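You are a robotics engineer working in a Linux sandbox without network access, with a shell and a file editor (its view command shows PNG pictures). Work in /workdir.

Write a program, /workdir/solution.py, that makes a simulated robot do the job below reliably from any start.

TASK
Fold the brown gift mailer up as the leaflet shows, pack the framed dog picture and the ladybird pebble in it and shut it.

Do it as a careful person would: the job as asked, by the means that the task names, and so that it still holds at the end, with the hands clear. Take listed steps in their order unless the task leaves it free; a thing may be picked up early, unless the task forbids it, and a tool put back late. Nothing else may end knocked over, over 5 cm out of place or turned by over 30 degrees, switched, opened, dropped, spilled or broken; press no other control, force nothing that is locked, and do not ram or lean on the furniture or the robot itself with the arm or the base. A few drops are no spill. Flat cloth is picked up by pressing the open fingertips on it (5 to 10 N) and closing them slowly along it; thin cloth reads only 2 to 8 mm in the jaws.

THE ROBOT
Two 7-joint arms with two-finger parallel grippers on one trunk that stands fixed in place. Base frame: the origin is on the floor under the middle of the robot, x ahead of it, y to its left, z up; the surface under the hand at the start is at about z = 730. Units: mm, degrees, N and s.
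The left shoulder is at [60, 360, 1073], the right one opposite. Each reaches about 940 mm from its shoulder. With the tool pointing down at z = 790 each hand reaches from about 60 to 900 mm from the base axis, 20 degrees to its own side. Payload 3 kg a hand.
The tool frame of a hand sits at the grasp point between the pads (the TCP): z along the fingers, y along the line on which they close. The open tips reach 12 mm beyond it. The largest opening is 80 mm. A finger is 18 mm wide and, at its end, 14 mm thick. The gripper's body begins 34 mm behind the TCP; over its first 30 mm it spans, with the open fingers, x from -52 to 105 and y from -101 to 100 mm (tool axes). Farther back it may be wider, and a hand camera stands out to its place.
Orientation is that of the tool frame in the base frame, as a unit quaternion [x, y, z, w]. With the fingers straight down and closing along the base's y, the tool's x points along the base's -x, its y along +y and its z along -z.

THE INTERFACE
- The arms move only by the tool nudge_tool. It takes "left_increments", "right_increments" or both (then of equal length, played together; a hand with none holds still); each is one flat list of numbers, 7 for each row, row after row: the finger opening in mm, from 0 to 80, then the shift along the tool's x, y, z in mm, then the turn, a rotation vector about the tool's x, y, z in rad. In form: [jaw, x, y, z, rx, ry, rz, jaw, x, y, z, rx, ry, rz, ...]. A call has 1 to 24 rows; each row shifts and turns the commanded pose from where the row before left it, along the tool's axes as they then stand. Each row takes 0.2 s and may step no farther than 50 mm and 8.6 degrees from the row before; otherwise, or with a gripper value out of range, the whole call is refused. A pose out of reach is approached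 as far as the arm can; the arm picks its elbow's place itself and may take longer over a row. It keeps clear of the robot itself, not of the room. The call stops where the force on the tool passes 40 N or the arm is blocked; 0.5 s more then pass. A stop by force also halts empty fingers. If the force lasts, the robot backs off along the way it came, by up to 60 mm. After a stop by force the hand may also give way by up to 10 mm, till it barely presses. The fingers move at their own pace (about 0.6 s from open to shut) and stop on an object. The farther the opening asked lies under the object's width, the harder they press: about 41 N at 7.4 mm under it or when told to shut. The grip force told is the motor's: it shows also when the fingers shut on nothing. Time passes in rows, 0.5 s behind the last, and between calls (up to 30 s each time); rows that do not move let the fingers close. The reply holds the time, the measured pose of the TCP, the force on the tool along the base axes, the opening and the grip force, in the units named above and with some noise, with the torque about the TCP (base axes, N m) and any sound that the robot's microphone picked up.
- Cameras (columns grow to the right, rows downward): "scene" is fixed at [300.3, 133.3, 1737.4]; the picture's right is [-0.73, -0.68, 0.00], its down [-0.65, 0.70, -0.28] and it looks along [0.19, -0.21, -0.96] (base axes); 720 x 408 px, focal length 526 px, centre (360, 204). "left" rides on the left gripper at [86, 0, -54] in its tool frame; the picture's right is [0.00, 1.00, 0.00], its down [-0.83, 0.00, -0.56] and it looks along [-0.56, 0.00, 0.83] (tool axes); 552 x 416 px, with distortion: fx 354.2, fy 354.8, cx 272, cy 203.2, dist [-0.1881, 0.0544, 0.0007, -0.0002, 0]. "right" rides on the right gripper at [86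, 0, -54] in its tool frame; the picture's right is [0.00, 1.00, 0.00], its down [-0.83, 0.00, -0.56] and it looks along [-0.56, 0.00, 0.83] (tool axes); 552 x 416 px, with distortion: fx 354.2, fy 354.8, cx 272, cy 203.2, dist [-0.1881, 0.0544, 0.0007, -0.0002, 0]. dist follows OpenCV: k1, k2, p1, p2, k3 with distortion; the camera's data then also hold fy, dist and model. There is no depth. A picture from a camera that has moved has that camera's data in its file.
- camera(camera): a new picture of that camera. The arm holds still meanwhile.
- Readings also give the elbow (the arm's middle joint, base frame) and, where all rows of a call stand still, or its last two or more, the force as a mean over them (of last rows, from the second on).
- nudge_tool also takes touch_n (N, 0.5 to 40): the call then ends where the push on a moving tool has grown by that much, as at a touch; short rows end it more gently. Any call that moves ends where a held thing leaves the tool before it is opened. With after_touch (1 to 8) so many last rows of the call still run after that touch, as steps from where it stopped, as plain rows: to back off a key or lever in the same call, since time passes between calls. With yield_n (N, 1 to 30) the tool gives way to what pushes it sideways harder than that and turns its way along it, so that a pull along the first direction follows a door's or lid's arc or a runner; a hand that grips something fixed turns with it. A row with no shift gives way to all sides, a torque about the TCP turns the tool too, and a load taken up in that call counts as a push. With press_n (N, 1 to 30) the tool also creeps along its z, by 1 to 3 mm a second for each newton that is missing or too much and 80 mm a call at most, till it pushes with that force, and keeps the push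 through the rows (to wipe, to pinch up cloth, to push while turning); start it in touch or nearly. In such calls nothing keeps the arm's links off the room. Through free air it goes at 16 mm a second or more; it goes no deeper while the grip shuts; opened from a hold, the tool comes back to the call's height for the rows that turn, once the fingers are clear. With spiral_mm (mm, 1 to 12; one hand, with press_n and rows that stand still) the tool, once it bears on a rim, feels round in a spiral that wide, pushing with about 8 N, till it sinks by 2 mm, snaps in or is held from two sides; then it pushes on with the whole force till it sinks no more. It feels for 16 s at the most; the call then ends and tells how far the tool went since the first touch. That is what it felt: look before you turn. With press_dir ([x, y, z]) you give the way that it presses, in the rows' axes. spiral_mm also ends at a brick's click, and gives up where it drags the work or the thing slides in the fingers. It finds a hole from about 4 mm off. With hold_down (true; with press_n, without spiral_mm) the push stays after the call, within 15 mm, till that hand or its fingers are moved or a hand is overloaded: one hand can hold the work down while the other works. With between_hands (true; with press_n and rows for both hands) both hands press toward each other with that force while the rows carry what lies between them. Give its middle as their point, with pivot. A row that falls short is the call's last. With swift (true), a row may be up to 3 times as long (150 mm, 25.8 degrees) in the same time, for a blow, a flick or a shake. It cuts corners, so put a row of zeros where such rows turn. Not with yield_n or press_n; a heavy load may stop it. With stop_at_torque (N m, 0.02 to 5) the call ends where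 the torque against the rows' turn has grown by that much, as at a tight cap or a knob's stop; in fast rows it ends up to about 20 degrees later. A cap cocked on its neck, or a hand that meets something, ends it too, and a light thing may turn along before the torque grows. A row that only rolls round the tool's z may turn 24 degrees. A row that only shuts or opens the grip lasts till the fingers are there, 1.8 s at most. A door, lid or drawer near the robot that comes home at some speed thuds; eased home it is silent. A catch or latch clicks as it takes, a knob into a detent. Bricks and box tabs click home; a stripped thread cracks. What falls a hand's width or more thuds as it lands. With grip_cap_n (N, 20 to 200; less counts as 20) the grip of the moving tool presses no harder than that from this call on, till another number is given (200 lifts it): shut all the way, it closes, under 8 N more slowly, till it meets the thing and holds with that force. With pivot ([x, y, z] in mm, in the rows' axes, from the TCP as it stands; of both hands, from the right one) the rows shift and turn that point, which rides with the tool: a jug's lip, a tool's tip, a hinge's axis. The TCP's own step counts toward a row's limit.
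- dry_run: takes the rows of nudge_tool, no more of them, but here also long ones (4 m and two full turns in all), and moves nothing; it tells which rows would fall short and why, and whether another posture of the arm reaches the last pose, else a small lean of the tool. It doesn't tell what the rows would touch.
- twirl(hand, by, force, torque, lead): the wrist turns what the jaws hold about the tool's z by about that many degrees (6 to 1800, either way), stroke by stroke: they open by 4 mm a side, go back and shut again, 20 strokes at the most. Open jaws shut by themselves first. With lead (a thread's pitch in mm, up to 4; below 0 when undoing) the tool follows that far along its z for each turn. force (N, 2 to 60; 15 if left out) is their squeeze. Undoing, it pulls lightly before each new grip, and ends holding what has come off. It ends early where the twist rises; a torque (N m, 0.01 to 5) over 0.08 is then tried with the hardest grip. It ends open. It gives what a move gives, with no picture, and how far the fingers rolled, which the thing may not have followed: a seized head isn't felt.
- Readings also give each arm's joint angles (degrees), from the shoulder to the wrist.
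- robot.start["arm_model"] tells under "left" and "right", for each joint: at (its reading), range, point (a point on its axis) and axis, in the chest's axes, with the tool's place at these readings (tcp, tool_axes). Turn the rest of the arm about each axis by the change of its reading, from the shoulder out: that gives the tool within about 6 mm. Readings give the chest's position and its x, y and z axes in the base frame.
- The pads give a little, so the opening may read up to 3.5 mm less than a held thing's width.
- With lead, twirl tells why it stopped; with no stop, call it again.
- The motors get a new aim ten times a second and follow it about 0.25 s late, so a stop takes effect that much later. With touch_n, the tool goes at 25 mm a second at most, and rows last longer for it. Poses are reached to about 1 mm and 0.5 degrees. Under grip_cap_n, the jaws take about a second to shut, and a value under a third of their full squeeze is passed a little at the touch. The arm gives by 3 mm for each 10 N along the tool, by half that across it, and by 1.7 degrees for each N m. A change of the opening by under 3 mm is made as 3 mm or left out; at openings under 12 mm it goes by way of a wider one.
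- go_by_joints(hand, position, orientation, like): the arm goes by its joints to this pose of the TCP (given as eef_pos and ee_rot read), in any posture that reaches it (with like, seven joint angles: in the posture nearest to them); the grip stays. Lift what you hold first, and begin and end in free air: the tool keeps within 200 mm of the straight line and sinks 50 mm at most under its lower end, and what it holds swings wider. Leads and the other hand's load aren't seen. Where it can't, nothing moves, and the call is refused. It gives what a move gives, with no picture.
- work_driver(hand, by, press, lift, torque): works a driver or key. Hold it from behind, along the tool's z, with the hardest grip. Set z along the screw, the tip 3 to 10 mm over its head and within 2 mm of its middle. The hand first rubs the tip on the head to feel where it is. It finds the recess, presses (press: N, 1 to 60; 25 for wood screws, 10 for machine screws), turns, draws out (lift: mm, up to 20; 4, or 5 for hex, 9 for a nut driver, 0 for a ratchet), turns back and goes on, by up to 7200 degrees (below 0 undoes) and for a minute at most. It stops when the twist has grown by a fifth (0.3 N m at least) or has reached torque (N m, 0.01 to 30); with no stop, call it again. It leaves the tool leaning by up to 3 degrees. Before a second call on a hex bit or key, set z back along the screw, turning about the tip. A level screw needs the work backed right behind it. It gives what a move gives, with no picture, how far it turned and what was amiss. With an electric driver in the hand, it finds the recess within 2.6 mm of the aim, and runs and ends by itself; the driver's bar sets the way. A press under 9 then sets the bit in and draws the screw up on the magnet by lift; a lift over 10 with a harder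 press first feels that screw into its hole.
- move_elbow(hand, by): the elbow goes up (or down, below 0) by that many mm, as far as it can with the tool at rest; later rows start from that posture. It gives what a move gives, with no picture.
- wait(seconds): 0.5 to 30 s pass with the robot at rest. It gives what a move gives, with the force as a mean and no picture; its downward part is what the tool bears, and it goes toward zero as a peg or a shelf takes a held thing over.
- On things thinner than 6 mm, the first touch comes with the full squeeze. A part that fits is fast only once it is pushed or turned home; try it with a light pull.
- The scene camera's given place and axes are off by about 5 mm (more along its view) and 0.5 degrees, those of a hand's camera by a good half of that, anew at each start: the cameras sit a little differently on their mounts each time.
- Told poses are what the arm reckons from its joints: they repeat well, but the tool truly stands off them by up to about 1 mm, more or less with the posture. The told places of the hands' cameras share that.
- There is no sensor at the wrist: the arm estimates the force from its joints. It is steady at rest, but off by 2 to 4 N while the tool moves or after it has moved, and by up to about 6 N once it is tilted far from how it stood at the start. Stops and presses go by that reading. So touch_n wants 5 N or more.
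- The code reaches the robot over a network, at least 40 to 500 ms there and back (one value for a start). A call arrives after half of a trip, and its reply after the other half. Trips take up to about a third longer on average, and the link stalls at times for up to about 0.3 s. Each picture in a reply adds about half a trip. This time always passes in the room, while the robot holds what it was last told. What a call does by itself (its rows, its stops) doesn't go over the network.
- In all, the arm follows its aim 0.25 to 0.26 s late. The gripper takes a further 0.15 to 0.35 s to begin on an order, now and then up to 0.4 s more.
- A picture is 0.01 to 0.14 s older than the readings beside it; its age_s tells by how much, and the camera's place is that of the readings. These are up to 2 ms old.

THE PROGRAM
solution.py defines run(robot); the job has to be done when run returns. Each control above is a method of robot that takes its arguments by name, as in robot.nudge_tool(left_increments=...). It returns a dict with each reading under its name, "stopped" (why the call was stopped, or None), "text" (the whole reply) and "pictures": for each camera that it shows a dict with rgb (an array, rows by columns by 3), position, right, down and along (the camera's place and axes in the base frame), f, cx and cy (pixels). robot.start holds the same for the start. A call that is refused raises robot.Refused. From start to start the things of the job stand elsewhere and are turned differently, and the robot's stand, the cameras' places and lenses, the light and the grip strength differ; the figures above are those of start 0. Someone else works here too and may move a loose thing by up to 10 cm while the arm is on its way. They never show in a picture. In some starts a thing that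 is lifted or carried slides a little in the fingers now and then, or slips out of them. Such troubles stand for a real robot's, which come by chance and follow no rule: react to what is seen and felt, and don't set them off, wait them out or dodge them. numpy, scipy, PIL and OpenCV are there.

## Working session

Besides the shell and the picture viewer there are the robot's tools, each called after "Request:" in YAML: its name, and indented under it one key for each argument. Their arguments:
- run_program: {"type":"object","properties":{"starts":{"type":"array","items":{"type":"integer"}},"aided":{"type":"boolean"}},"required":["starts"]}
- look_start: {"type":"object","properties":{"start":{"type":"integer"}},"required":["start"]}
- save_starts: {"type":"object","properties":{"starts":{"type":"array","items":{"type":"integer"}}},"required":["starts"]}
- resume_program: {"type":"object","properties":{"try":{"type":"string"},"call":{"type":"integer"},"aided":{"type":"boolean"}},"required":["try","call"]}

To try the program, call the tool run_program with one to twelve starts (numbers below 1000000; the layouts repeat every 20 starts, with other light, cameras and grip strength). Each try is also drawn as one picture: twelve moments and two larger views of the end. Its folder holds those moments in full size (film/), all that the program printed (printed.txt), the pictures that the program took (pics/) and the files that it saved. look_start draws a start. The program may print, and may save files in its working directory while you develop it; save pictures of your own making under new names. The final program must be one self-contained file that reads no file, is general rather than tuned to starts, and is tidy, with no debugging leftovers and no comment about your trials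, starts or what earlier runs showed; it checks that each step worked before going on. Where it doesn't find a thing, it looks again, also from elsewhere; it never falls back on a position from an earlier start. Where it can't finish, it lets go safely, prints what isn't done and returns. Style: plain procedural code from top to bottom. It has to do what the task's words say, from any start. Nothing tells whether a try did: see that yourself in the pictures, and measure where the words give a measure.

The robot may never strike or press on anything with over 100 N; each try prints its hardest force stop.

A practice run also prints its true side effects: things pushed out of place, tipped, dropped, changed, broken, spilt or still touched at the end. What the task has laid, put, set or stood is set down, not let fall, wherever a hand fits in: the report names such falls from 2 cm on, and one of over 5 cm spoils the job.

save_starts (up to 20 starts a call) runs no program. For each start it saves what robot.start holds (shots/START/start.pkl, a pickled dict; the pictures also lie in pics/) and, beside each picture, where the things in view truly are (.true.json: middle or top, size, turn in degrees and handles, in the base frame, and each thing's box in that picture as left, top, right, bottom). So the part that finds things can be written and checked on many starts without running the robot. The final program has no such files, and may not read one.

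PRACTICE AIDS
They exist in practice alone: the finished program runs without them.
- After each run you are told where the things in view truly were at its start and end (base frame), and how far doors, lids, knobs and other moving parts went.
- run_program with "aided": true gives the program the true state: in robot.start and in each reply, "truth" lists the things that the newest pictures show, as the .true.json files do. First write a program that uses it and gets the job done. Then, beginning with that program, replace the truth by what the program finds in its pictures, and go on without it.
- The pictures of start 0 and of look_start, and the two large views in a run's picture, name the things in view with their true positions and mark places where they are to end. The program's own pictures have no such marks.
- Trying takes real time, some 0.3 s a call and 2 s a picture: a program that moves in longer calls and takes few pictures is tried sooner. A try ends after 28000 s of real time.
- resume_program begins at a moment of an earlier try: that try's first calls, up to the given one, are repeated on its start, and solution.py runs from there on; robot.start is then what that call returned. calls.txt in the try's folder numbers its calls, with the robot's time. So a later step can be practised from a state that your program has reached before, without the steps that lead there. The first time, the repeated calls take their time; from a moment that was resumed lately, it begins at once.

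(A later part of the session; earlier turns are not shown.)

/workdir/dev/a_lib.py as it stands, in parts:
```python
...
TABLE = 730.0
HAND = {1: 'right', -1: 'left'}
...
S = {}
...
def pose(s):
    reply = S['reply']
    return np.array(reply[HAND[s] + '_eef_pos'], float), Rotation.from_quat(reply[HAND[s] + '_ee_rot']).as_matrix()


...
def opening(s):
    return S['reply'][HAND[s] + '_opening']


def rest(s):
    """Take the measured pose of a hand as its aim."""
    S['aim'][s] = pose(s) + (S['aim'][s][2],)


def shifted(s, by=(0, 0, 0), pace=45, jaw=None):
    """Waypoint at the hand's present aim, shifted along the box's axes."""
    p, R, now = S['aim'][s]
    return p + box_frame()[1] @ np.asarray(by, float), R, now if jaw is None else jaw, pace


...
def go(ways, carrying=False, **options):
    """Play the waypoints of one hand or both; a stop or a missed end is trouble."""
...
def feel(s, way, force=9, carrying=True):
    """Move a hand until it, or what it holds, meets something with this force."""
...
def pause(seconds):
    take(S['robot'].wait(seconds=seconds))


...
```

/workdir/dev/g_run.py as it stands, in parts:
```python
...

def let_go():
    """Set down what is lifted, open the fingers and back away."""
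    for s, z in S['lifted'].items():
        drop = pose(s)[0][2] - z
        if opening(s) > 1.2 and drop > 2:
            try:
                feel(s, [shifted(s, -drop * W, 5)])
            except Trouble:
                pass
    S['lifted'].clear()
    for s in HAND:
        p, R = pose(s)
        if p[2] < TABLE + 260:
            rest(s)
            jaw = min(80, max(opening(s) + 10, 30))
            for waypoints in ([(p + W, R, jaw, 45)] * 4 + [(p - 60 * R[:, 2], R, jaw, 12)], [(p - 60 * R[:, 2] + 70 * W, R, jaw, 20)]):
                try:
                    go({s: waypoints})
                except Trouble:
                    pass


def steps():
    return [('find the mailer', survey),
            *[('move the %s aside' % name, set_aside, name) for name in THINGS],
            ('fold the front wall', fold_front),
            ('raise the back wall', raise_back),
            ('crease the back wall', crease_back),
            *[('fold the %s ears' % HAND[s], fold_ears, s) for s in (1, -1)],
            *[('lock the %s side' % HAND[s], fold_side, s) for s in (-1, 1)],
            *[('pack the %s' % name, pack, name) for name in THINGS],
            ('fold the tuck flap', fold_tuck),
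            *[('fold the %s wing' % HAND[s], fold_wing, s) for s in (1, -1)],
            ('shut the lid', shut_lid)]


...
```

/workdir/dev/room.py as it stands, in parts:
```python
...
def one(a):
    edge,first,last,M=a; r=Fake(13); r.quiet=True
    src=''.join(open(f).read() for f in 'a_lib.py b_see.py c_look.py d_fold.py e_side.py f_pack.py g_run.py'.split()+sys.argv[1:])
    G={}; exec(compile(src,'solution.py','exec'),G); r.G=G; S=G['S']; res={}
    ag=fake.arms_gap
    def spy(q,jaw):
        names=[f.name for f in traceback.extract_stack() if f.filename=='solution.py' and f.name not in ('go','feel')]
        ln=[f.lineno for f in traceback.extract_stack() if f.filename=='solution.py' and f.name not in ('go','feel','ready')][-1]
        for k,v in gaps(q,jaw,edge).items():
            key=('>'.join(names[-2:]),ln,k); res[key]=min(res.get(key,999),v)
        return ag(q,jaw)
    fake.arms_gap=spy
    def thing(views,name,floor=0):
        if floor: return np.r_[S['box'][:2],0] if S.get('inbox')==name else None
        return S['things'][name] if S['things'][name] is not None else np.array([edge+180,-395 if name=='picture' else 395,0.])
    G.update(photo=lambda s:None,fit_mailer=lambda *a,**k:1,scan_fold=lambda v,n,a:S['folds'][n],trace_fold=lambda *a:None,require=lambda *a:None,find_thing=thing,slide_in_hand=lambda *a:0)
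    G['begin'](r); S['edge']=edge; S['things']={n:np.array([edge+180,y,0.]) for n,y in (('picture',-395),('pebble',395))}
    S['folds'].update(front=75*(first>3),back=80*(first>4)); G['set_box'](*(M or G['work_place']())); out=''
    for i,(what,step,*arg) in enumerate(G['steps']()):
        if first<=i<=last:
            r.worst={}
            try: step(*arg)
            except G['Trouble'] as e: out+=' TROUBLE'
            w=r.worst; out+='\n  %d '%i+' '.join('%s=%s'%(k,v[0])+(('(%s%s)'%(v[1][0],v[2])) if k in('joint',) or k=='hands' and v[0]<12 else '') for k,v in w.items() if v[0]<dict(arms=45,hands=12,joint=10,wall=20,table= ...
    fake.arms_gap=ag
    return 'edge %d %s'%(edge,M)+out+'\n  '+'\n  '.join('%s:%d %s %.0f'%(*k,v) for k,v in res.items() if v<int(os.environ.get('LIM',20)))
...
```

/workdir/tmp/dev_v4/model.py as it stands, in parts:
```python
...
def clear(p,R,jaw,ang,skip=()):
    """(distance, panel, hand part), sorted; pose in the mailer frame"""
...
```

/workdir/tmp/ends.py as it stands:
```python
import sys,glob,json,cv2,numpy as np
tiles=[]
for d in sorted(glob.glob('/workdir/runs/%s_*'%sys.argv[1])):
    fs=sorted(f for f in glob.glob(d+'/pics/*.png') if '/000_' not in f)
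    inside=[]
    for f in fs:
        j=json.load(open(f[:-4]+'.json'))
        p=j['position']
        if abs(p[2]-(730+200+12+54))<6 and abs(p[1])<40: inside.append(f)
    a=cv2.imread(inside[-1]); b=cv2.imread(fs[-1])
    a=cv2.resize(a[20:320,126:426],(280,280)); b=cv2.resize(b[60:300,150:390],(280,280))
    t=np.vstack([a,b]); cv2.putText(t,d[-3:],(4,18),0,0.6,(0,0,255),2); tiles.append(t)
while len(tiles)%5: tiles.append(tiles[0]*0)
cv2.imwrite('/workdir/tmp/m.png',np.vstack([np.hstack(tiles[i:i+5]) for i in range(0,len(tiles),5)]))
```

```bash
cd /workdir; sed -n 900,1268p solution.py
```

```text
    bear_down(-s, 22)
    go({s: [on_tuck(s, back, a) for a in (*range(40, 76, 5), *range(70, 39, -5))]})
    require(holds_card(s), 'the tuck flap has left the fingers')

    go({-s: [shifted(-s, (0, -10, 110), 25)]})
    leave = hold_side(-s)
    go({s: [on_tuck(s, back, a, 0 if a <= 105 else 30) for a in range(45, 141, 5)]})
    pause(5)
    go({s: [on_tuck(s, back, a, 30) for a in range(135, 74, -5)] + [on_tuck(s, back, 75, 80)]})
    go({s: [on_tuck(s, back, 75, 80, 20, 130)]})
    go({-s: leave})
    check_fold('back', 77, 66)


def crease_back(s=-1):
    """Press the back wall far over, so that it stays upright and its ears lie low."""
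    locate()
    place_mailer()
    leave = hold_side(-s)
    confirm(s)
    path = [(a, 180) for a in np.linspace(S['folds']['back'] - 15, 122, 10)] + [(130, 165), (138, 130), (144, 100), (146, 68)]
    way = [behind_lid(s, a, radius) for a, radius in path]
    ready(s, above(way[0], (s * 140, 10, 70)), 'side')
    go({s: [above(way[0], (0, 10, 70))[:2] + (0, 45), above(way[0], (0, 10, 10), 25)]})
    rest(s)
    go({s: way})
    pause(8)
    go({s: way[:1:-1] + [above(way[2], (0, 15, 70)), above(way[2], (s * 160, 15, 80))[:2] + (80, 45)]})
    go({-s: leave})
    check_fold('back', 86, 81)


# ---------------------------------------------------------------- the ears and the side walls

def on_front(s, jaw=0):
    """Waypoint with the jaws astride the front wall near its end, the hand leaning out of the other's way."""
    up = mix(-V, W, 88.5)
    return tip(s * 54 * U - 51.5 * V + 1.5 * W + 39 * up, -mix(up, s * U, 22), s * U, jaw)


def over_front(s):
    return tip((s * 90, -62, 125), down(-V, 5), s * U, 44)


def hold_front(s):
    """Hold the mailer down by its front wall, and see with the other hand where that has left it."""
    go({s: [over_front(s)]})
    ready(s, over_front(s), 'wall')
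    go({s: [above(on_front(s, 44), (0, -10, 45), 25)]})
    confirm(-s)
    rest(s)
    go({s: [above(on_front(s, 44), (0, -8, 0), 15), on_front(s, 44), on_front(s)]})
    bear_down(s, 15, grip_cap_n=20)
    require(holds_card(s), 'the front wall is not between the fingers')
    S['folds']['front'] = 88.5
    locate([-s])


def drop_front(s):
    go({s: [shifted(s, 4 * W, 3)] + [shifted(s, 4 * W, jaw=44)] * 4 + [above(on_front(s, 44), (0, -10, 45), 20), over_front(s),
                                                                      tip((s * 230, -30, 150), -W, s * U, 44)]})


def round_ear(s, end, fold, wall, height, z, x, jaw, finger):
    """Waypoint at which a finger pushes an ear of the front (end -1) or back (end 1) wall round its crease."""
    up, inward = mix(end * V, W, wall), mix(end * V, W, wall + 90)
    return sweep(s * 80 * U + end * 51.5 * V + 1.5 * W + height * up, s * U, inward, 37, [fold], z, x, jaw, finger, 14)[0]


def fold_front_ear(s):
    start = min(S['folds'][HAND[s] + ' front ear'] - 20, -40)
    way = [round_ear(s, -1, fold, 88.5, 24, -W, -V, 80, -s * U) for fold in np.linspace(start, 160, 11)]
    ready(s, above(way[0], 100 * W), 'side')
    go({s: [above(way[0], 30 * W)]})
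    rest(s)
    go({s: way})
    pause(3)
    go({s: [shifted(s, (0, 18, 8), 10), shifted(s, (0, 18, 70), 25), shifted(s, (s * 80, 0, 110))]})


def fold_back_ear(s):
    """The hand first reaches in low, under the lid's wing, and then finishes the fold from above."""
    wall, start = np.clip(S['folds']['back'], 74, 82), min(S['folds'][HAND[s] + ' back ear'] - 26, -38)
    way = [round_ear(s, 1, fold, wall + 8 * np.cos(np.radians(fold)), 19, down(s * U, 50), mix(W, -V, np.interp(fold, [-10, 40], [8, 0])),
                     np.interp(fold, [0, 60], [70, 14]), V) for fold in np.linspace(start, 96, 12)]
    go({s: [above(way[0], (s * 70, -30, 70)), above(way[0], (s * 45, 0, 5), 30)]})
    rest(s)
    go({s: way})
    pause(3)
    go({s: [shifted(s, (s * 80, 0, 10), 20), shifted(s, (s * 110, -10, 70))]})
    way = [round_ear(s, 1, fold, 80 + 13 * np.cos(np.radians(fold)), 30, down(-V, np.interp(fold, [110, 160], [25, 14])), -V, 80, -s * U)
           for fold in range(40, 161, 12)]
    go({s: [tip((s * 220, 10, 80), -W, -V, 80), above(way[0], (s * 30, 0, 5), 30)]})
    rest(s)
    go({s: way})
    pause(3)
    go({s: [shifted(s, (0, -22, 12), 10), shifted(s, (0, -35, 70), 25), tip((s * 190, -10, 150), -W, -V, 80)]})


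def fold_ears(s):
    ears = [HAND[s] + ' front ear', HAND[s] + ' back ear']
    locate()
    place_mailer()
    hold_front(-s)
    fold_front_ear(s)
    fold_back_ear(s)
    drop_front(-s)
    S['folds'].update(dict.fromkeys(ears, 92.0), front=80.0)
    views = locate(scans={'back': range(55, 91, 5), 'front': range(65, 91, 5)})
    for ear in ears:
        trace_fold(views, ear, range(-45, 31, 5))
    require(min(S['folds'][ear] for ear in ears) > 65, 'an ear on the %s still stands out' % HAND[s])


def under_side(s, a, pace=23):
    """Waypoint with the outer finger's pad under the end of the side panel, raised by a degrees."""
    z = down(s * U, np.interp(a, [50, 85], [33, 5]))
    return sweep(s * 83 * U - 14 * V + 1.5 * W, s * U, W, 113, [a], z, -V, np.interp(a, [25, 55], [80, 20]), s * U, pace)[0]


def behind_side(s, a):
    """Waypoint with the inner finger's back against the end of the side panel, raised by a degrees."""
    z = down(s * U, np.interp(a, [45, 85], [20, 0]))
    return against(s * 83 * U - 14 * V + 1.5 * W + 125.5 * mix(s * U, W, a) + 11 * z, s * U, z, -V, 80, 23, -s * U)


def over_side(s, fold, jaw):
    """Waypoint with the inner finger on the inner wall, which is folded over the upright outer wall."""
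    crease = s * 83 * U + np.interp(fold, [90, 120], [-14, -1]) * V + 60.5 * W + 7 * mix(W, -s * U, fold / 2)
    radius = 42 + 6 * np.clip(4 * np.cos(np.radians(fold)), -1, 1)
    return sweep(crease, W, -s * U, radius, [fold], -W, -V, jaw, -s * U, 8)[0]


def astride_side(s, jaw, w, pace=4, aside=0):
    """Waypoint with the jaws astride the side wall, the outer finger at its outer face."""
    return tip((s * (85.1 - jaw / 2) + aside, -1, w), -W, -V, jaw, pace)


def raise_side(s, lift):
    """While the other hand lifts the mailer, slip a finger under the side panel, and crease that upward."""
    first, held = under_side(s, 6), S['aim'][-s]
    ready(s, above(first, (s * 25, 0, 110)), 'side')
    S['lifted'][-s] = pose(-s)[0][2]
    go({-s: [above(held, (lift + 4) * W, 12)], s: [above(first, (s * 25, 0, 70)), above(first, (s * 25, 0, 10), 25)]}, carrying=True)
    rest(s)
    go({s: [above(first, (s * 12, 0, 0), 6), under_side(s, 6, 6)]}, carrying=True)
    go({-s: [above(held, 20 * W, 12)]}, carrying=True)
    feel(-s, [above(held, -2 * W, 3)])
    S['lifted'].clear()
    bear_down(-s, 15)
    require(holds_card(-s), 'the front wall has left the fingers')
    go({s: [under_side(s, a) for a in range(10, 89, 6)]})
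    pause(3)
    go({s: [under_side(s, a) for a in range(80, 31, -8)] + [above(under_side(s, 32), (s * 30, 0, -5), 15)]})
    go({s: [shifted(s, (s * 20, 0, 110), jaw=80)]})


def right_back(s):
    """Push the back wall upright again by the top of the lid."""
    way = sweep(s * 45 * U + 51.5 * V + 1.5 * W, V, W, 174, range(54, 95, 5), -W, -V, 0, U)
    go({s: [shifted(s, (0, 0, 240 - tip_place(s)[2])), tip((s * 90, 170, 240), -W, -V, 0), above(way[0], (0, 15, 20))] + way
        + [way[-1], way[-4], above(way[-5], (0, 10, 70), 25), tip((s * 240, 20, 240), -W, -V, 80)]})
    S['folds']['back'] = 87.0


def roll_side(s):
    """Stand the outer wall up and roll the inner wall over the ears; one that is creased already is taken between the fingers."""
    if S['folds'][HAND[s] + ' inner'] < 35:
        way = [behind_side(s, a) for a in range(34, 91, 8)] + [over_side(s, fold, 80) for fold in range(10, 121, 10)]
        way += [over_side(s, 120, jaw) for jaw in (70, 60, 50, 42, 42)]
        start = above(way[0], s * 40 * U, 25)
    else:
        way = [astride_side(s, jaw, w) for jaw, w in ((80, 53), (70, 53), (60, 53), (50, 53), (42, 53), (42, 47), (42, 47))]
        start = astride_side(s, 80, 44, 15, s * 48)
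    ready(s, above(start, 100 * W), 'side')
    go({s: [start]})
    rest(s)
    go({s: way + [astride_side(s, jaw, w) for jaw, w in ((39, 35), (36, 25), (32, 21), (32, 21))]})


def lock_side(s):
    """Squeeze the inner wall to the outer one, evenly from both sides, and press its tab into the slot; tells whether it clicked."""
    S['heard'], aside = '', 0
    go({s: [astride_side(s, jaw, w, 0.5) for jaw, w in ((26, 22), (20, 23.5), (16, 25), (12.5, 26.5), (9.4, 28))]})
    for jaw in (9.4, 9.2, 9.7, 9.0, 9.4, 8.6, 9.4):
        last = 'click' in S['heard']
        aside += 0.22 * load(s)[0]
        feel(s, [astride_side(s, 13, 19.5, 2, aside)] * 2 + [astride_side(s, jaw, 19.5, 4, aside)] * 5
             + [astride_side(s, jaw, 10, 1.5, aside)] * 4, 25, carrying=False)
        if last:
            break
    go({s: [astride_side(s, 9.4, 19.5, 3, aside)] + [tip((s * 80, -1, 20), -W, -V, 40)] * 2
        + [tip((s * 84, -12, 90), -W, -V, 40, 15), tip((s * 190, -10, 150), -W, -V, 80)]})
    return 'click' in S['heard']


def fold_side(s):
    outer, top, inner = (HAND[s] + part for part in (' outer', ' top', ' inner'))
    first = not S['locked']
    locate(scans=dict.fromkeys([outer, top, inner] if S['folds'][outer] > 20 else [outer], range(0, 91, 6)))
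    stands = S['folds'][outer] > 80
    place_mailer()
    hold_front(-s)
    if S['folds'][outer] < 36:
        raise_side(s, 60 if first else 40)
        if first:
            right_back(s)
        check_fold(outer, 46, 36, [s], range(0, 91, 6))
    roll_side(s)
    S['folds'].update({outer: 52.0, top: 45.0, inner: 65.0})
    require(lock_side(s) or stands, 'the tab of the %s side did not click into its slot' % HAND[s])
    walls = dict.fromkeys([outer, top, inner, HAND[s] + ' front ear', HAND[s] + ' back ear', 'front', 'back'], 89.5)
    S['folds'].update(walls)
    S['locked'].update(walls)
    drop_front(-s)


# ---------------------------------------------------------------- packing

def upright(u, v, w, jaw, pace=45):
    """Waypoint with the fingers straight down and the camera facing the lid."""
    return tip((u, v, w), -W, -V, jaw, pace)


def look_into_box(s, name):
    go({s: [upright(0, 5, 200, 80)]})
    view = photo(s)
    for other in THINGS:
        seen = find_thing([view], other, 3)
        if other == name or seen is not None:
            S['things'][other] = seen
    go({s: [upright(s * 70, -15, 270, 80)]})
    retire(s)


def lies_within(name, side, front, back):
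    if S['things'][name] is None:
        return False
    origin, frame = box_frame(S['things'][name])
    points = np.array([to_box(origin + frame @ point) for point in (CORNERS if name == 'picture' else BALL * (26, 20, 0))])
    return np.abs(points[:, 0]).max() < side and points[:, 1].min() > -front and points[:, 1].max() < back


def packed(name):
    """Whether a thing was last seen in the box, clear of where the tuck flap and the wings go."""
    return lies_within(name, 71, 46, 56)


def lower_into_box(s, name):
    """Carry a held thing in from the front, clear of the lid, and lower it till the palm is at the walls' height."""
    u, w = THINGS[name]['u'], THINGS[name]['w']
    out = max(0, 240 - s * tip_place(s)[0])
    go({s: [shifted(s, (s * out, 0, 12), 20), upright(s * 240, -35, 45, 0, 25), upright(s * 165, -35, 85, 0, 25)]}, carrying=True)
    locate([-s])
    go({s: [upright(u, -35, 85, 0, 25)]}, carrying=True)
    confirm(-s)
    slide = slide_in_hand(s, name)
    require(-10 < slide < 20, 'the %s has slid too far in the fingers' % name)
    go({s: [upright(u, -13 - slide, 85, 0, 12), upright(u, -13 - slide, 76, 0, 9)]}, carrying=True)
    feel(s, [upright(u, -12 - slide, 40, 0, 5), upright(u, -10 - slide, w, 0, 3)])
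    require(tip_place(s)[2] < 32, 'the %s does not go down into the box' % name)


def draw_inward(s, name):
    """Press the shut fingers on a thing in the box and draw it toward its place."""
    u, v, _ = to_box(np.r_[S['things'][name][:2], TABLE])
    spot = np.clip(u, -44, 44), np.clip(v, -32, -12)
    by = np.clip(THINGS[name]['u'] - u, -20, 20), min(THINGS[name]['offset'] - 10 - v, -4 - spot[1]), 0
    go({s: [upright(s * 200, -35, 130, 0), upright(spot[0], -35, 100, 0), upright(*spot, 40, 0, 12)]})
    feel(s, [upright(*spot, 15, 0, 2)])
    go({s: [shifted(s, by, 3), shifted(s, by + 10 * W, 5), upright(spot[0] + by[0], -20, 85, 0, 15), upright(0, -25, 180, 80)]})
    look_into_box(s, name)


def fetch(name):
    """Pick a thing up from the table; where it lies too near the box for the palm, the box is drawn away for that."""
    s = carrier(name)
    u, v, _ = to_box(np.r_[S['things'][name][:2], TABLE])
    if np.hypot(u, v) < 215:
        place_mailer(S['things'][name][1] + s * 235)
        set_aside(name)
        locate()
    place_mailer(slack=3)
    return pick(name)


def pack(name):
    width, u = THINGS[name]['width'], THINGS[name]['u']
    locate()
    if S['things'][name] is None or lies_within(name, 100, 70, 70):
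        go({1: [upright(200, -20, 230, 80)]})
        look_into_box(1, name)
    if lies_within(name, 85, 58, 62):
        if not packed(name):
            draw_inward(1, name)
        return require(packed(name), 'the %s lies too near a wall' % name)
    s, place = fetch(name)
    try:
        lower_into_box(s, name)
    except Trouble:
        if holds(s, name):
            height = 85 if abs(tip_place(s)[0]) < 200 else 45
            go({s: [shifted(s, (0, 0, height - tip_place(s)[2]), 10), upright(s * 240, -35, height, 0, 25)]}, carrying=True)
            put_down(s, name, place)
        raise
    S['lifted'].clear()
    go({s: [shifted(s, -2.5 * np.sign(u) * U, jaw=width + 6)] * 5 + [upright(u, -14, 85, width + 6, 15), upright(0, -25, 180, 80)]})
    look_into_box(s, name)
    require(packed(name), 'the %s does not lie well in the box' % name)


# ---------------------------------------------------------------- shutting

def on_rim(s, w, pace=45):
    """Waypoint with both fingertips on the front wall's upper edge."""
    return tip((s * 24, -52.5, w), down(-V, 8), -V, 70, pace)


def hold_rim(s):
    ready(s, tip((s * 200, -40, 130), -W, -V, 70), 'side')
    go({s: [on_rim(s, 100), on_rim(s, 70, 15)]})
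    confirm(-s)
    rest(s)
    go({s: [on_rim(s, 62, 4), on_rim(s, 53, 2)]})
    require(3.5 < lag(s)[2] < 11, 'the fingers do not bear on the front wall')


def leave_rim(s):
    go({s: [on_rim(s, 63, 3), on_rim(s, 100, 20), tip((s * 230, -50, 130), -W, -V, 70)]})


def by_tuck(s, fold, jaw=0, pace=6, aside=0):
    """Waypoint with the jaws astride the side of the tuck flap, which is folded forward from the upright lid."""
    along = mix(W, -V, fold)
    z = -mix(s * U, along, 11)
    return tip(50.5 * V + 159.5 * W + 31 * along + s * (48 + aside) * U, z, along, jaw, pace)


def fold_tuck(s=1):
    locate(scans={'tuck': range(0, 91, 6)})
    start = S['folds']['tuck']
    if start > 45:
        return
    place_mailer(slack=3)
    hold_rim(-s)
    ready(s, by_tuck(s, 2, 60, 45, 170), 'level')
    go({s: [by_tuck(s, start, 60, 45, 90), by_tuck(s, start, 60, 45, 45)]})
    rest(s)
    go({s: [by_tuck(s, start, 60, 15), by_tuck(s, start)]})
    go({s: [shifted(s)]})
    require(holds_card(s), 'the tuck flap is not between the fingers')
    go({s: [by_tuck(s, fold) for fold in np.linspace(start, 110, 19)]})
    pause(4)
    go({s: [by_tuck(s, fold) for fold in range(104, 61, -6)] + [by_tuck(s, 62, 40)] * 4
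        + [by_tuck(s, 62, 40, 15, 45), by_tuck(s, 30, 60, 45, 110), by_tuck(s, 2, 60, 45, 170)]})
    leave_rim(-s)
    check_fold('tuck', 60, 45)


def by_wing(s, fold, jaw=60, pace=14):
    """Waypoint at which the front finger of a level hand pushes a wing round its crease."""
    return sweep(s * 72 * U + 51.5 * V + 108 * W, s * U, -V, 38, [fold], -s * U, W, jaw, -V, pace)[0]


def astride_wing(s, jaw, pace=5):
    """Waypoint with the jaws round the lid and its folded wing."""
    return tip((s * 35, 53 - jaw / 2, 108), -s * U, W, jaw, pace)
```

```bash
cd /workdir; python3 tmp/ends.py 081; cat dev/z_dev.py; cat dev/st.py dev/fs.py; cat dev/tr.sh
```

```text
# ================================================================ development wrapper
import pickle, traceback, time as _time
np.set_printoptions(precision=1, suppress=True, linewidth=200)
LOG=[]; TRACE=open('trace.txt','w'); DEV=dict(first=0,last=99,tries=4,setup=None)
def _truth_of(r):
    t=r.get('truth') or []
    return t.get('things',t) if isinstance(t,dict) else t
def _short(n): return n.replace('brown gift mailer ','').replace('left ','L').replace('right ','R').replace('lid wing','wing').replace('wall top','top').replace(' wall','').replace(' flap','').replace(' ','')
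def _tstr(t):
    T={x['name']:x for x in t}; m=T.get('brown gift mailer')
    return ('T%s y%.1f t%d '%(np.array(m['centre']),m['yaw'],m['tilt']) if m else 'T? ')+' '.join(DEV.get('fmt','%s=%.0f')%(_short(n),x['now']) for n,x in sorted(T.items()) if 'now' in x and abs(x['now'])>2.5)+''.join(' %s%s/%.0f/%s'%(k,[int(v) for v in x['centre']],x['yaw'],x.get('tilt')) for n,x in T.items() for k in ('dog','pebble') if k in n)
def _where(): return '>'.join('%s:%d'%(f.name,f.lineno) for f in traceback.extract_stack() if f.filename.endswith('solution.py') and f.name not in ('run','_where','call','_run','<module>','go','locate_','note'))
def note(*a): print(*a,file=TRACE,flush=True)
class Spy:
    def __init__(s,r): s.r=r; s.Refused=r.Refused; s.start=r.start; s.n=0; s.truth=[]
    def __getattr__(s,k):
        def call(**kw):
            s.n+=1
            try: r=getattr(s.r,k)(**kw)
            except s.Refused as e: note('#%d'%s.n,k,_where(),'REFUSED',str(e)[:300]); raise
            if k=='camera':
                s.truth=_truth_of(r)
                LOG.append(dict(n=s.n,cam=kw['camera'],truth=s.truth,where=_where(),**{q:pickle.loads(pickle.dumps(S[q])) for q in ('box','folds','locked','mount','things')},**{q:S['reply'][q] for q in S['reply'] if q=='time' or 'eef' in q or 'ee_rot' in q or 'opening' in q}))
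                pickle.dump(LOG,open('log.pkl','wb')); note('#%d'%s.n,'cam',kw['camera'],_where(),_tstr(s.truth))
            else:
                M=box_frame()[1]; hs=[h for h in (1,-1) if HAND[h]+'_increments' in kw or kw.get('hand')==HAND[h]]; out=''
                for h in hs:
                    n=HAND[h]; p=np.array(r[n+'_eef_pos']); R=Rotation.from_quat(r[n+'_ee_rot']).as_matrix()
                    out+=' |%s tip%s F%s o%.1f g%.0f q%s'%(n[0],to_box(p+12*R[:,2]),np.round(M.T@r[n+'_ft_force']).astype(int),r[n+'_opening'],r[n+'_grasp_force'],np.round(r[n+'_joint angles']).astype(int))
                out+=''.join(' (%s F%s)'%(HAND[h][0],np.round(M.T@r[HAND[h]+'_ft_force']).astype(int)) for h in (1,-1) if h not in hs and np.linalg.norm(r[HAND[h]+'_ft_force'])>6)
                snd=[l[l.index('heard'):][:60] for l in r['text'].split('\n') if 'heard' in l]
                note('#%d'%s.n,'t%.0f'%r['time'],k[:5],_where(),re.sub(r'\s+',' ',out),'STOP '+r['stopped'][:140] if r['stopped'] else '',*snd,'||',_tstr(_truth_of(r)) if _truth_of(r) else '')
            return r
        return call
_fit=fit_mailer
def fit_mailer(views,calibrate=False):
    q=_fit(views,calibrate)
    note('   fit %.2f'%q,S['box'],' '.join('%s=%.0f'%(_short(n),a) for n,a in S['folds'].items() if abs(a)>2.5 and n not in S['locked']),S['mount'] if calibrate else '')
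    return q
_find=find_thing
def find_thing(views,name,floor=0):
    p=_find(views,name,floor); note('   thing',name,p); return p
_slide=slide_in_hand
def slide_in_hand(s,name):
    p=_slide(s,name); note('   slide',name,'%.1f'%p); return p
def run(robot):
    begin(robot); S['robot']=spy=Spy(robot)
    if DEV.get('state'): S.update(pickle.loads(bytes.fromhex(DEV['state'])))
    if DEV['setup']: DEV['setup']()
    for k,(what,step,*arguments) in enumerate(steps()):
        if not DEV['first']<=k<=DEV['last']: continue
        note('==',k,what,'from call',spy.n); pickle.dump({q:S[q] for q in S if q not in ('robot','reply','aim')},open('state%d.pkl'%k,'wb'))
        for tries in range(DEV['tries']):
            try: step(*arguments); break
            except (Trouble,robot.Refused) as e:
                msg=['TROUBLE',k,what,'call',spy.n,str(e)[:130],[f'{f.name}:{f.lineno}' for f in traceback.extract_tb(e.__traceback__)][1:-1]]
                print(*msg); note(*msg); spy.camera(camera='scene'); let_go()
        else: print('GAVE UP'); return
    print('END t',S['reply']['time']); spy.camera(camera='scene')
"""st.py RUNDIR STEP [extra.py...]: build a dev solution that starts with the state saved before that step."""
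import sys, pickle, glob, re, subprocess, numpy as np
run=glob.glob('/workdir/runs/%s*'%sys.argv[1])[0]; k=int(sys.argv[2])
st=pickle.load(open(f'{run}/state{k}.pkl','rb')); st.pop('heard',None)
open('/workdir/tmp/_state.py','w').write('\nDEV.update(first=%d,state=%r)\n'%(k,pickle.dumps(st,protocol=2).hex()))
subprocess.run(['./mk.sh','/workdir/tmp/_state.py',*sys.argv[3:]])
print(run.split('/')[-1],[l for l in open(run+'/trace.txt') if l.startswith('== %d '%k)], open(run+'/calls.txt').read().count('\n'))
"""fs.py RUN STEP x y yaw [extra.py...]: dev solution that starts at a step of a final-build try, with the mount from its first pictures."""
from vt import *
import subprocess
d=glob.glob('/workdir/runs/%s*'%sys.argv[1])[0]; k=int(sys.argv[2])
reset(); S['locked']=set()
views=[lv(f) for f in sorted(f for f in glob.glob(d+'/pics/*.png') if '000_' not in f)[:4]]
search_mailer(views); print(fit_mailer(views,True),S['box'],S['mount']); S['edge']=table_edge(views)
set_box(*map(float,sys.argv[3:6])); F=S['folds']; F.update(front=80.,back=86.)
if k>7: F.update({n:92. for n in F if 'ear' in n})
for h,after in (('left',8),('right',9)):
    if k>after:
        w=dict.fromkeys([h+p for p in (' outer',' top',' inner',' front ear',' back ear')]+['front','back'],89.5); F.update(w); S['locked'].update(w)
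if k>12: F['tuck']=60.
if k>13: F['right wing']=95.
if k>14: F['left wing']=95.
S['things']=dict.fromkeys(THINGS)
st={q:S[q] for q in ('box','folds','locked','mount','things','edge')}
open('/workdir/tmp/_state.py','w').write('\nDEV.update(first=%d,state=%r)\n'%(k,pickle.dumps(st,protocol=2).hex()))
subprocess.run(['./mk.sh','/workdir/tmp/_state.py',*sys.argv[6:]])
#!/bin/bash
# tr.sh RUN [first last]: compact trace
awk -v a=${2:-0} -v b=${3:-9999} '{ if ($1 ~ /^#/) { n=substr($1,2)+0 } if (n>=a && n<=b) print }' /workdir/runs/$1*/trace.txt | sed -E 's/dog\[.*//; s/; the commanded pose is now the measured one//; s/ q\[[^]]*\]//g; s/>photo:[0-9]+//; s/stopped in //; s/ nudge / /' | sed -E "${DROP:-s/zzz//}" | cut -c1-${W:-300}Traceback (most recent call last):
  File "/workdir/tmp/ends.py", line 10, in <module>
    a=cv2.imread(inside[-1]); b=cv2.imread(fs[-1])
                 ~~~~~~^^^^
IndexError: list index out of range
```

View /workdir/tmp/m.png

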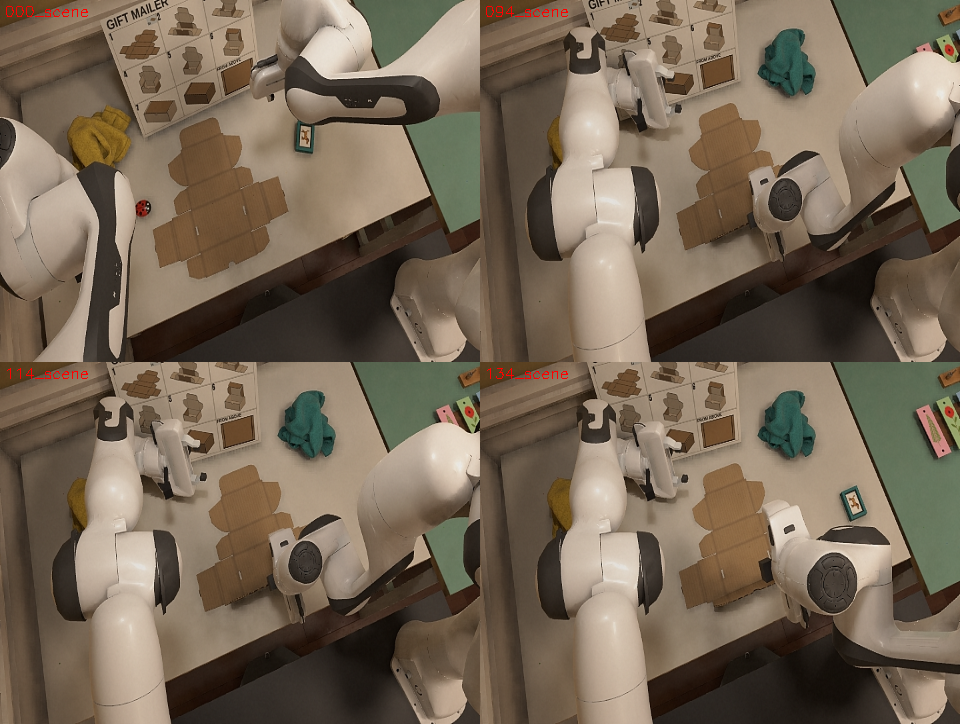

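```bash
cd /workdir; cat tmp/ends.py; sed -i 's/^    a=cv2.imread(inside\[-1\]); b=/    if not inside: continue\n    a=cv2.imread(inside[-1]); b=/' tmp/ends.py; python3 tmp/ends.py 081
```

```text
import sys,glob,json,cv2,numpy as np
tiles=[]
for d in sorted(glob.glob('/workdir/runs/%s_*'%sys.argv[1])):
    fs=sorted(f for f in glob.glob(d+'/pics/*.png') if '/000_' not in f)
    inside=[]
    for f in fs:
        j=json.load(open(f[:-4]+'.json'))
        p=j['position']
        if abs(p[2]-(730+200+12+54))<6 and abs(p[1])<40: inside.append(f)
    a=cv2.imread(inside[-1]); b=cv2.imread(fs[-1])
    a=cv2.resize(a[20:320,126:426],(280,280)); b=cv2.resize(b[60:300,150:390],(280,280))
    t=np.vstack([a,b]); cv2.putText(t,d[-3:],(4,18),0,0.6,(0,0,255),2); tiles.append(t)
while len(tiles)%5: tiles.append(tiles[0]*0)
cv2.imwrite('/workdir/tmp/m.png',np.vstack([np.hstack(tiles[i:i+5]) for i in range(0,len(tiles),5)]))
```

View /workdir/tmp/m.png

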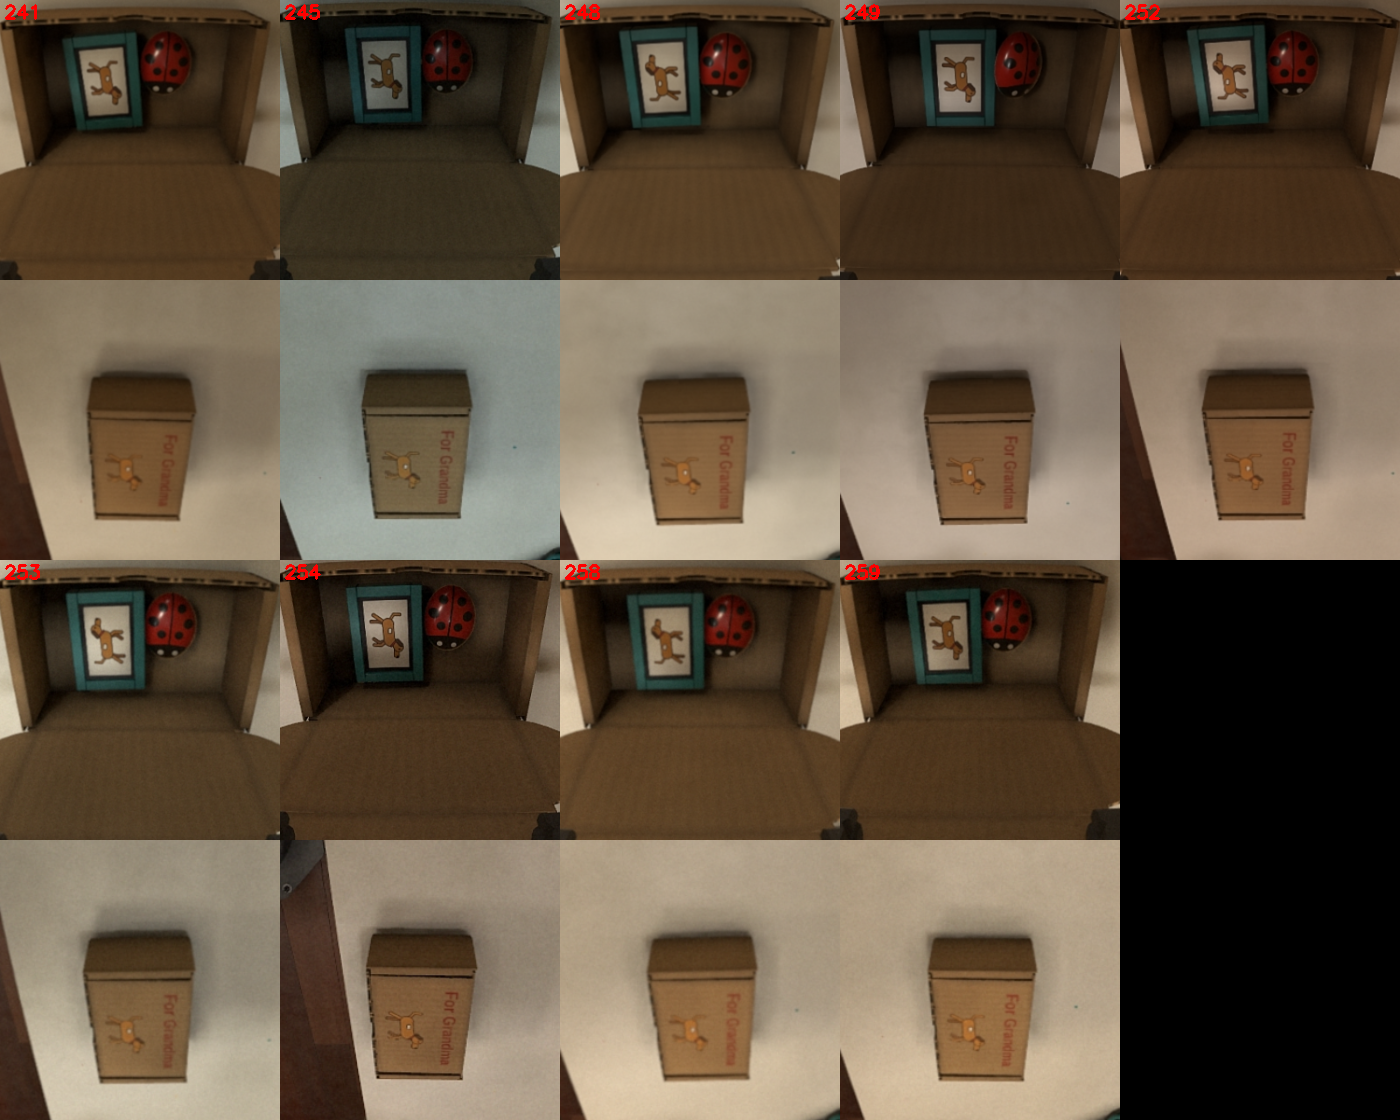

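```bash
cd /workdir/dev; python3 - <<'E'
import re
s=open('g_run.py').read()
old=s[s.index('def let_go():'):s.index('def steps():')]
new='''def let_go():
    """Set down what is lifted, open the fingers and back away; empty fingers stay narrow, so that they hook nothing."""
    pause(1)
    for s, z in S['lifted'].items():
        drop = pose(s)[0][2] - z
        if opening(s) > 1.2 and drop > 2:
            try:
                feel(s, [shifted(s, -drop * W, 5)])
            except Trouble:
                pass
    S['lifted'].clear()
    for s in HAND:
        p, R = pose(s)
        if p[2] < TABLE + 260:
            rest(s)
            jaw = np.clip(opening(s) + 10, 30, 80) if opening(s) > 1.2 else 8
            for waypoints in ([(p + W, R, jaw, 45)] * 4 + [(p - 60 * R[:, 2], R, jaw, 12)], [(p - 60 * R[:, 2] + 70 * W, R, jaw, 20)]):
                try:
                    go({s: waypoints})
                except Trouble:
                    pass


'''
open('g_run.py','w').write(s.replace(old,new))
E
grep -h -o -E "(grab_wall|hold_front|fold_tuck|raise_back)[^|]*\|[lr] tip[^o]*o[0-9]\.[0-9] g[0-9]+" ../runs/07*/trace.txt ../runs/080*/trace.txt | sed -E 's/.* o([0-9.]+) g.*/\1/' | sort -n | uniq -c | head -30
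ls ../runs | tail -40 | tr '\n' ' '
grep -h -A8 "left the tool" ../runs/0[67]*/trace.txt | cut -c1-200 | grep -E "left the tool|let_go" | head -40
```

```text
      1 0.0
     30 2.7
     20 2.8
068_start214 069_start206 070_start206 071_start206 072_start206 073_start206 074_start206 075_start206 076_start210 077_start203 077_start205 077_start207 077_start210 077_start214 077_start215 078_start220 078_start222 078_start224 078_start226 078_start228 078_start230 078_start231 078_start233 078_start236 078_start237 079_start222 080_start222 080_start224 080_start236 080_start239 081_start241 081_start242 081_start245 081_start248 081_start249 081_start252 081_start253 081_start254 081_start258 081_start259 #219 t491 nudge fold_side:1083>close_side:1062  |l tip[-76.8 -1. 23.4] F[ 1 0 -3] o15.8 g3 q[ 25 26 9 140 -15 15 48] STOP stopped in row 19 (left hand): the held thing left the tool; the commanded pos
#254 t576 nudge fold_side:1083>close_side:1062  |r tip[77.7 -1.3 25.4] F[-1 -1 2] o13.6 g3 q[ 29 25 6 141 -9 14 43] STOP stopped in row 23 (right hand): the held thing left the tool; the commanded pos
#219 t507 nudge fold_side:1083>close_side:1062  |l tip[-78.4 -0.3 24. ] F[-1 2 -2] o9.1 g41 q[ 66 28 -24 139 37 19 11] STOP stopped in row 22 (left hand): the held thing left the tool; the commanded p
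#252 t586 nudge fold_side:1083>close_side:1061  |r tip[68.8 -0.4 26.8] F[1 0 1] o32.5 g2 q[ 31 26 5 139 -9 16 43] STOP stopped in row 20 (right hand): the held thing left the tool; the commanded pose 
#255 t597 nudge fold_side:1083>close_side:1062  |r tip[80.3 -0.4 26.3] F[ 2 -1 1] o9.6 g2 q[ 30 25 5 140 -9 15 42] STOP stopped in row 2 (right hand): the held thing left the tool; the commanded pose 
#248 t494 nudge fold_side:1083>close_side:1064  |l tip[-80.1 -1.9 19. ] F[-1 2 0] o9.7 g1 q[ 24 26 10 140 -17 14 49] STOP stopped in row 11 (left hand): the held thing left the tool; the commanded pos
#286 t585 nudge fold_side:1083>close_side:1064  |r tip[79.4 -1.4 18. ] F[ 0 -1 -1] o9.4 g21 q[ 25 26 8 140 -15 14 47] STOP stopped in row 12 (right hand): the held thing left the tool; the commanded p
#116 t426 nudge fold_side:1097>close_side:1076  |l tip[-79.2 -1.9 25.4] F[ 2 -1 -1] o9.0 g34 q[ 57 28 -18 136 27 19 17] STOP stopped in row 3 (left hand): the held thing left the tool; the commanded p
#153 t502 nudge fold_side:1097>close_side:1076  |r tip[79. -0.1 25. ] F[ 0 -1 0] o9.7 g2 q[ 45 28 -8 135 12 18 23] STOP stopped in row 3 (right hand): the held thing left the tool; the commanded pose 
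#25 t41 nudge set_aside:719>put_down:680  |l tip[-259.9 86.5 19.3] F[ 0 2 -2] o0.0 g21 q[ 14 24 -13 146 28 12 -70] STOP stopped in row 7 (left hand): the held thing left the tool; the commanded pose i
TROUBLE 2 move the pebble aside call 25 stopped in row 7 (left hand): the held thing left the tool; the commanded pose is now the measured one ['set_aside:719', 'put_down:680']
#27 t44 nudge let_go:1329  |l tip[-259.7 86.3 79. ] F[ 0 1 -1] o30.0 g0 q[ 22 13 -24 150 16 19 -61]  || T[400. 139. 731.] y-90.0 t0  dog[426, -394, 738]/180/0 pebble[499, 386, 740]/-60/0
#28 t46 nudge let_go:1329  |l tip[-259.6 86.6 149.8] F[ 0 1 -2] o30.0 g0 q[ 24 0 -30 150 0 30 -49]  || T[400. 139. 731.] y-90.0 t0  dog[426, -394, 738]/180/0 pebble[499, 386, 740]/-60/0
#226 t463 nudge fold_side:1097>close_side:1076  |l tip[-71.9 -0.3 21.5] F[ 0 2 -1] o25.3 g2 q[ 58 28 -16 137 26 18 18] STOP stopped in row 2 (left hand): the held thing left the tool; the commanded po
#265 t552 nudge fold_side:1097>close_side:1076  |r tip[78. -1.1 26. ] F[-3 -2 2] o12.2 g9 q[ 57 26 -16 139 25 16 18] STOP stopped in row 2 (right hand): the held thing left the tool; the commanded pos
#211 t475 nudge fold_side:1097>close_side:1076  |l tip[-76.9 -0.7 23.3] F[ 2 -1 -2] o16.5 g1 q[ 25 26 10 140 -16 15 48] STOP stopped in row 18 (left hand): the held thing left the tool; the commanded 
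#249 t566 nudge fold_side:1097>close_side:1076  |r tip[77.3 -0.9 24. ] F[0 1 0] o16.5 g0 q[ 26 25 8 141 -14 14 48] STOP stopped in row 18 (right hand): the held thing left the tool; the commanded pose
#252 t576 nudge fold_side:1097>close_side:1081  |r tip[79.4 -1.2 16.8] F[-1 2 0] o9.4 g3 q[ 26 26 7 141 -14 14 48] STOP stopped in row 4 (right hand): the held thing left the tool; the commanded pose 
#259 t544 nudge fold_side:1097>close_side:1076  |r tip[79.7 -2.2 25.6] F[3 0 0] o9.7 g2 q[ 31 24 5 141 -8 15 42] STOP stopped in row 4 (right hand): the held thing left the tool; the commanded pose is
#299 t612 nudge pack:1185>lower_into_box:1139  |l tip[-164. -34.1 86.2] F[-2 1 -1] o21.2 g0 q[ 27 6 3 158 -1 16 32] STOP stopped in row 12 (left hand): the held thing left the tool; the commanded pose
TROUBLE 11 pack the pebble call 299 stopped in row 12 (left hand): the held thing left the tool; the commanded pose is now the measured one ['pack:1185', 'lower_into_box:1139']
#301 t616 nudge let_go:1318>feel:196  |l tip[-164.4 -33.3 19.6] F[-1 2 3] o0.0 g19 q[ 28 20 1 155 -4 5 34] STOP stopped in row 16 (left hand): the force on the tool changed by as much as was asked; th
#302 t619 nudge let_go:1329  |l tip[-164.4 -33.8 79.3] F[ 0 0 -1] o30.1 g0 q[ 27 7 3 158 -2 15 32]  || T[436.  -1. 731.] y-89.0 t0 back=89 front=90 Lbackear=89 Lfrontear=89 Linner=90 Louter=90 Ltop=90
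#303 t620 nudge let_go:1329  |l tip[-164.5 -34.5 148.9] F[0 0 0] o30.1 g0 q[ 27 -6 4 158 1 28 31]  || T[436.  -1. 731.] y-89.0 t0 back=89 front=90 Lbackear=89 Lfrontear=89 Linner=90 Louter=90 Ltop=90 
#212 t487 nudge fold_side:1097>close_side:1076  |l tip[-72.8 -1.9 21.5] F[2 0 0] o26.5 g2 q[ 30 25 6 141 -10 14 45] STOP stopped in row 7 (left hand): the held thing left the tool; the commanded pose 
#214 t498 nudge fold_side:1097>close_side:1078  |l tip[-80.4 -0.9 16.5] F[0 0 0] o9.4 g2 q[ 30 26 5 142 -11 13 44] STOP stopped in row 15 (left hand): the held thing left the tool; the commanded pose 
#260 t601 nudge fold_side:1097>close_side:1076  |r tip[80.6 -1. 26.7] F[ 0 -2 1] o9.8 g2 q[ 26 25 8 140 -15 15 47] STOP stopped in row 5 (right hand): the held thing left the tool; the commanded pose 
#248 t576 nudge fold_side:1097>close_side:1076  |l tip[-79.2 -1.5 26.6] F[ 1 -2 0] o9.4 g3 q[ 31 24 4 142 -7 14 43] STOP stopped in row 3 (left hand): the held thing left the tool; the commanded pose 
#284 t666 nudge fold_side:1097>close_side:1076  |r tip[78.3 -1.1 25.7] F[-2 0 -1] o12.2 g0 q[ 25 25 9 140 -16 15 47] STOP stopped in row 24 (right hand): the held thing left the tool; the commanded po
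#240 t505 nudge fold_side:1097>close_side:1076  |l tip[-77.7 -2. 24.7] F[1 1 0] o12.2 g0 q[ 29 25 6 141 -10 14 45] STOP stopped in row 23 (left hand): the held thing left the tool; the commanded pose 
#277 t584 nudge fold_side:1097>close_side:1076  |r tip[77.9 -0.4 22.3] F[-1 1 1] o16.2 g0 q[ 30 26 6 140 -10 14 43] STOP stopped in row 18 (right hand): the held thing left the tool; the commanded pos
#280 t594 nudge fold_side:1097>close_side:1081  |r tip[80.2 -1.9 17.2] F[ 0 0 -1] o9.5 g4 q[ 30 26 5 141 -10 14 43] STOP stopped in row 4 (right hand): the held thing left the tool; the commanded pose
#218 t536 nudge fold_side:1097>close_side:1076  |l tip[-80.4 -1.4 26.6] F[ 1 0 -1] o9.2 g26 q[ 30 24 5 141 -10 15 44] STOP stopped in row 5 (left hand): the held thing left the tool; the commanded pos
#220 t541 nudge fold_side:1097>close_side:1078  |l tip[-80.6 -0.8 17. ] F[-1 -2 6] o9.7 g3 q[ 30 26 5 141 -10 13 44] STOP stopped in row 16 (left hand): the held thing left the tool; the commanded pos
#257 t550 nudge fold_side:1097>close_side:1076  |r tip[72. -0. 21.2] F[2 1 0] o26.4 g2 q[ 26 27 9 138 -16 16 47] STOP stopped in row 3 (right hand): the held thing left the tool; the commanded pose is
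#238 t482 nudge fold_side:1097>close_side:1076  |l tip[-79. -0.8 26.1] F[-4 2 2] o9.7 g3 q[ 28 25 7 141 -12 15 46] STOP stopped in row 2 (left hand): the held thing left the tool; the commanded pose i
#275 t561 nudge fold_side:1097>close_side:1076  |r tip[79.4 -2.7 25. ] F[ 1 1 -1] o9.7 g2 q[ 27 25 7 141 -13 14 46] STOP stopped in row 3 (right hand): the held thing left the tool; the commanded pose
#225 t442 nudge fold_side:1097>close_side:1076  |l tip[-77.5 -1.7 26.2] F[1 2 0] o12.6 g2 q[ 64 27 -22 139 34 18 14] STOP stopped in row 23 (left hand): the held thing left the tool; the commanded pos
#261 t520 nudge fold_side:1097>close_side:1076  |r tip[75.9 -0.6 24.5] F[-1 0 -1] o16.1 g0 q[ 29 26 6 139 -9 16 40] STOP stopped in row 19 (right hand): the held thing left the tool; the commanded pos
#265 t530 nudge fold_side:1097>close_side:1081  |r tip[79.7 -1.4 15.5] F[-1 1 0] o9.5 g3 q[ 30 27 5 139 -9 14 41] STOP stopped in row 3 (right hand): the held thing left the tool; the commanded pose i
```

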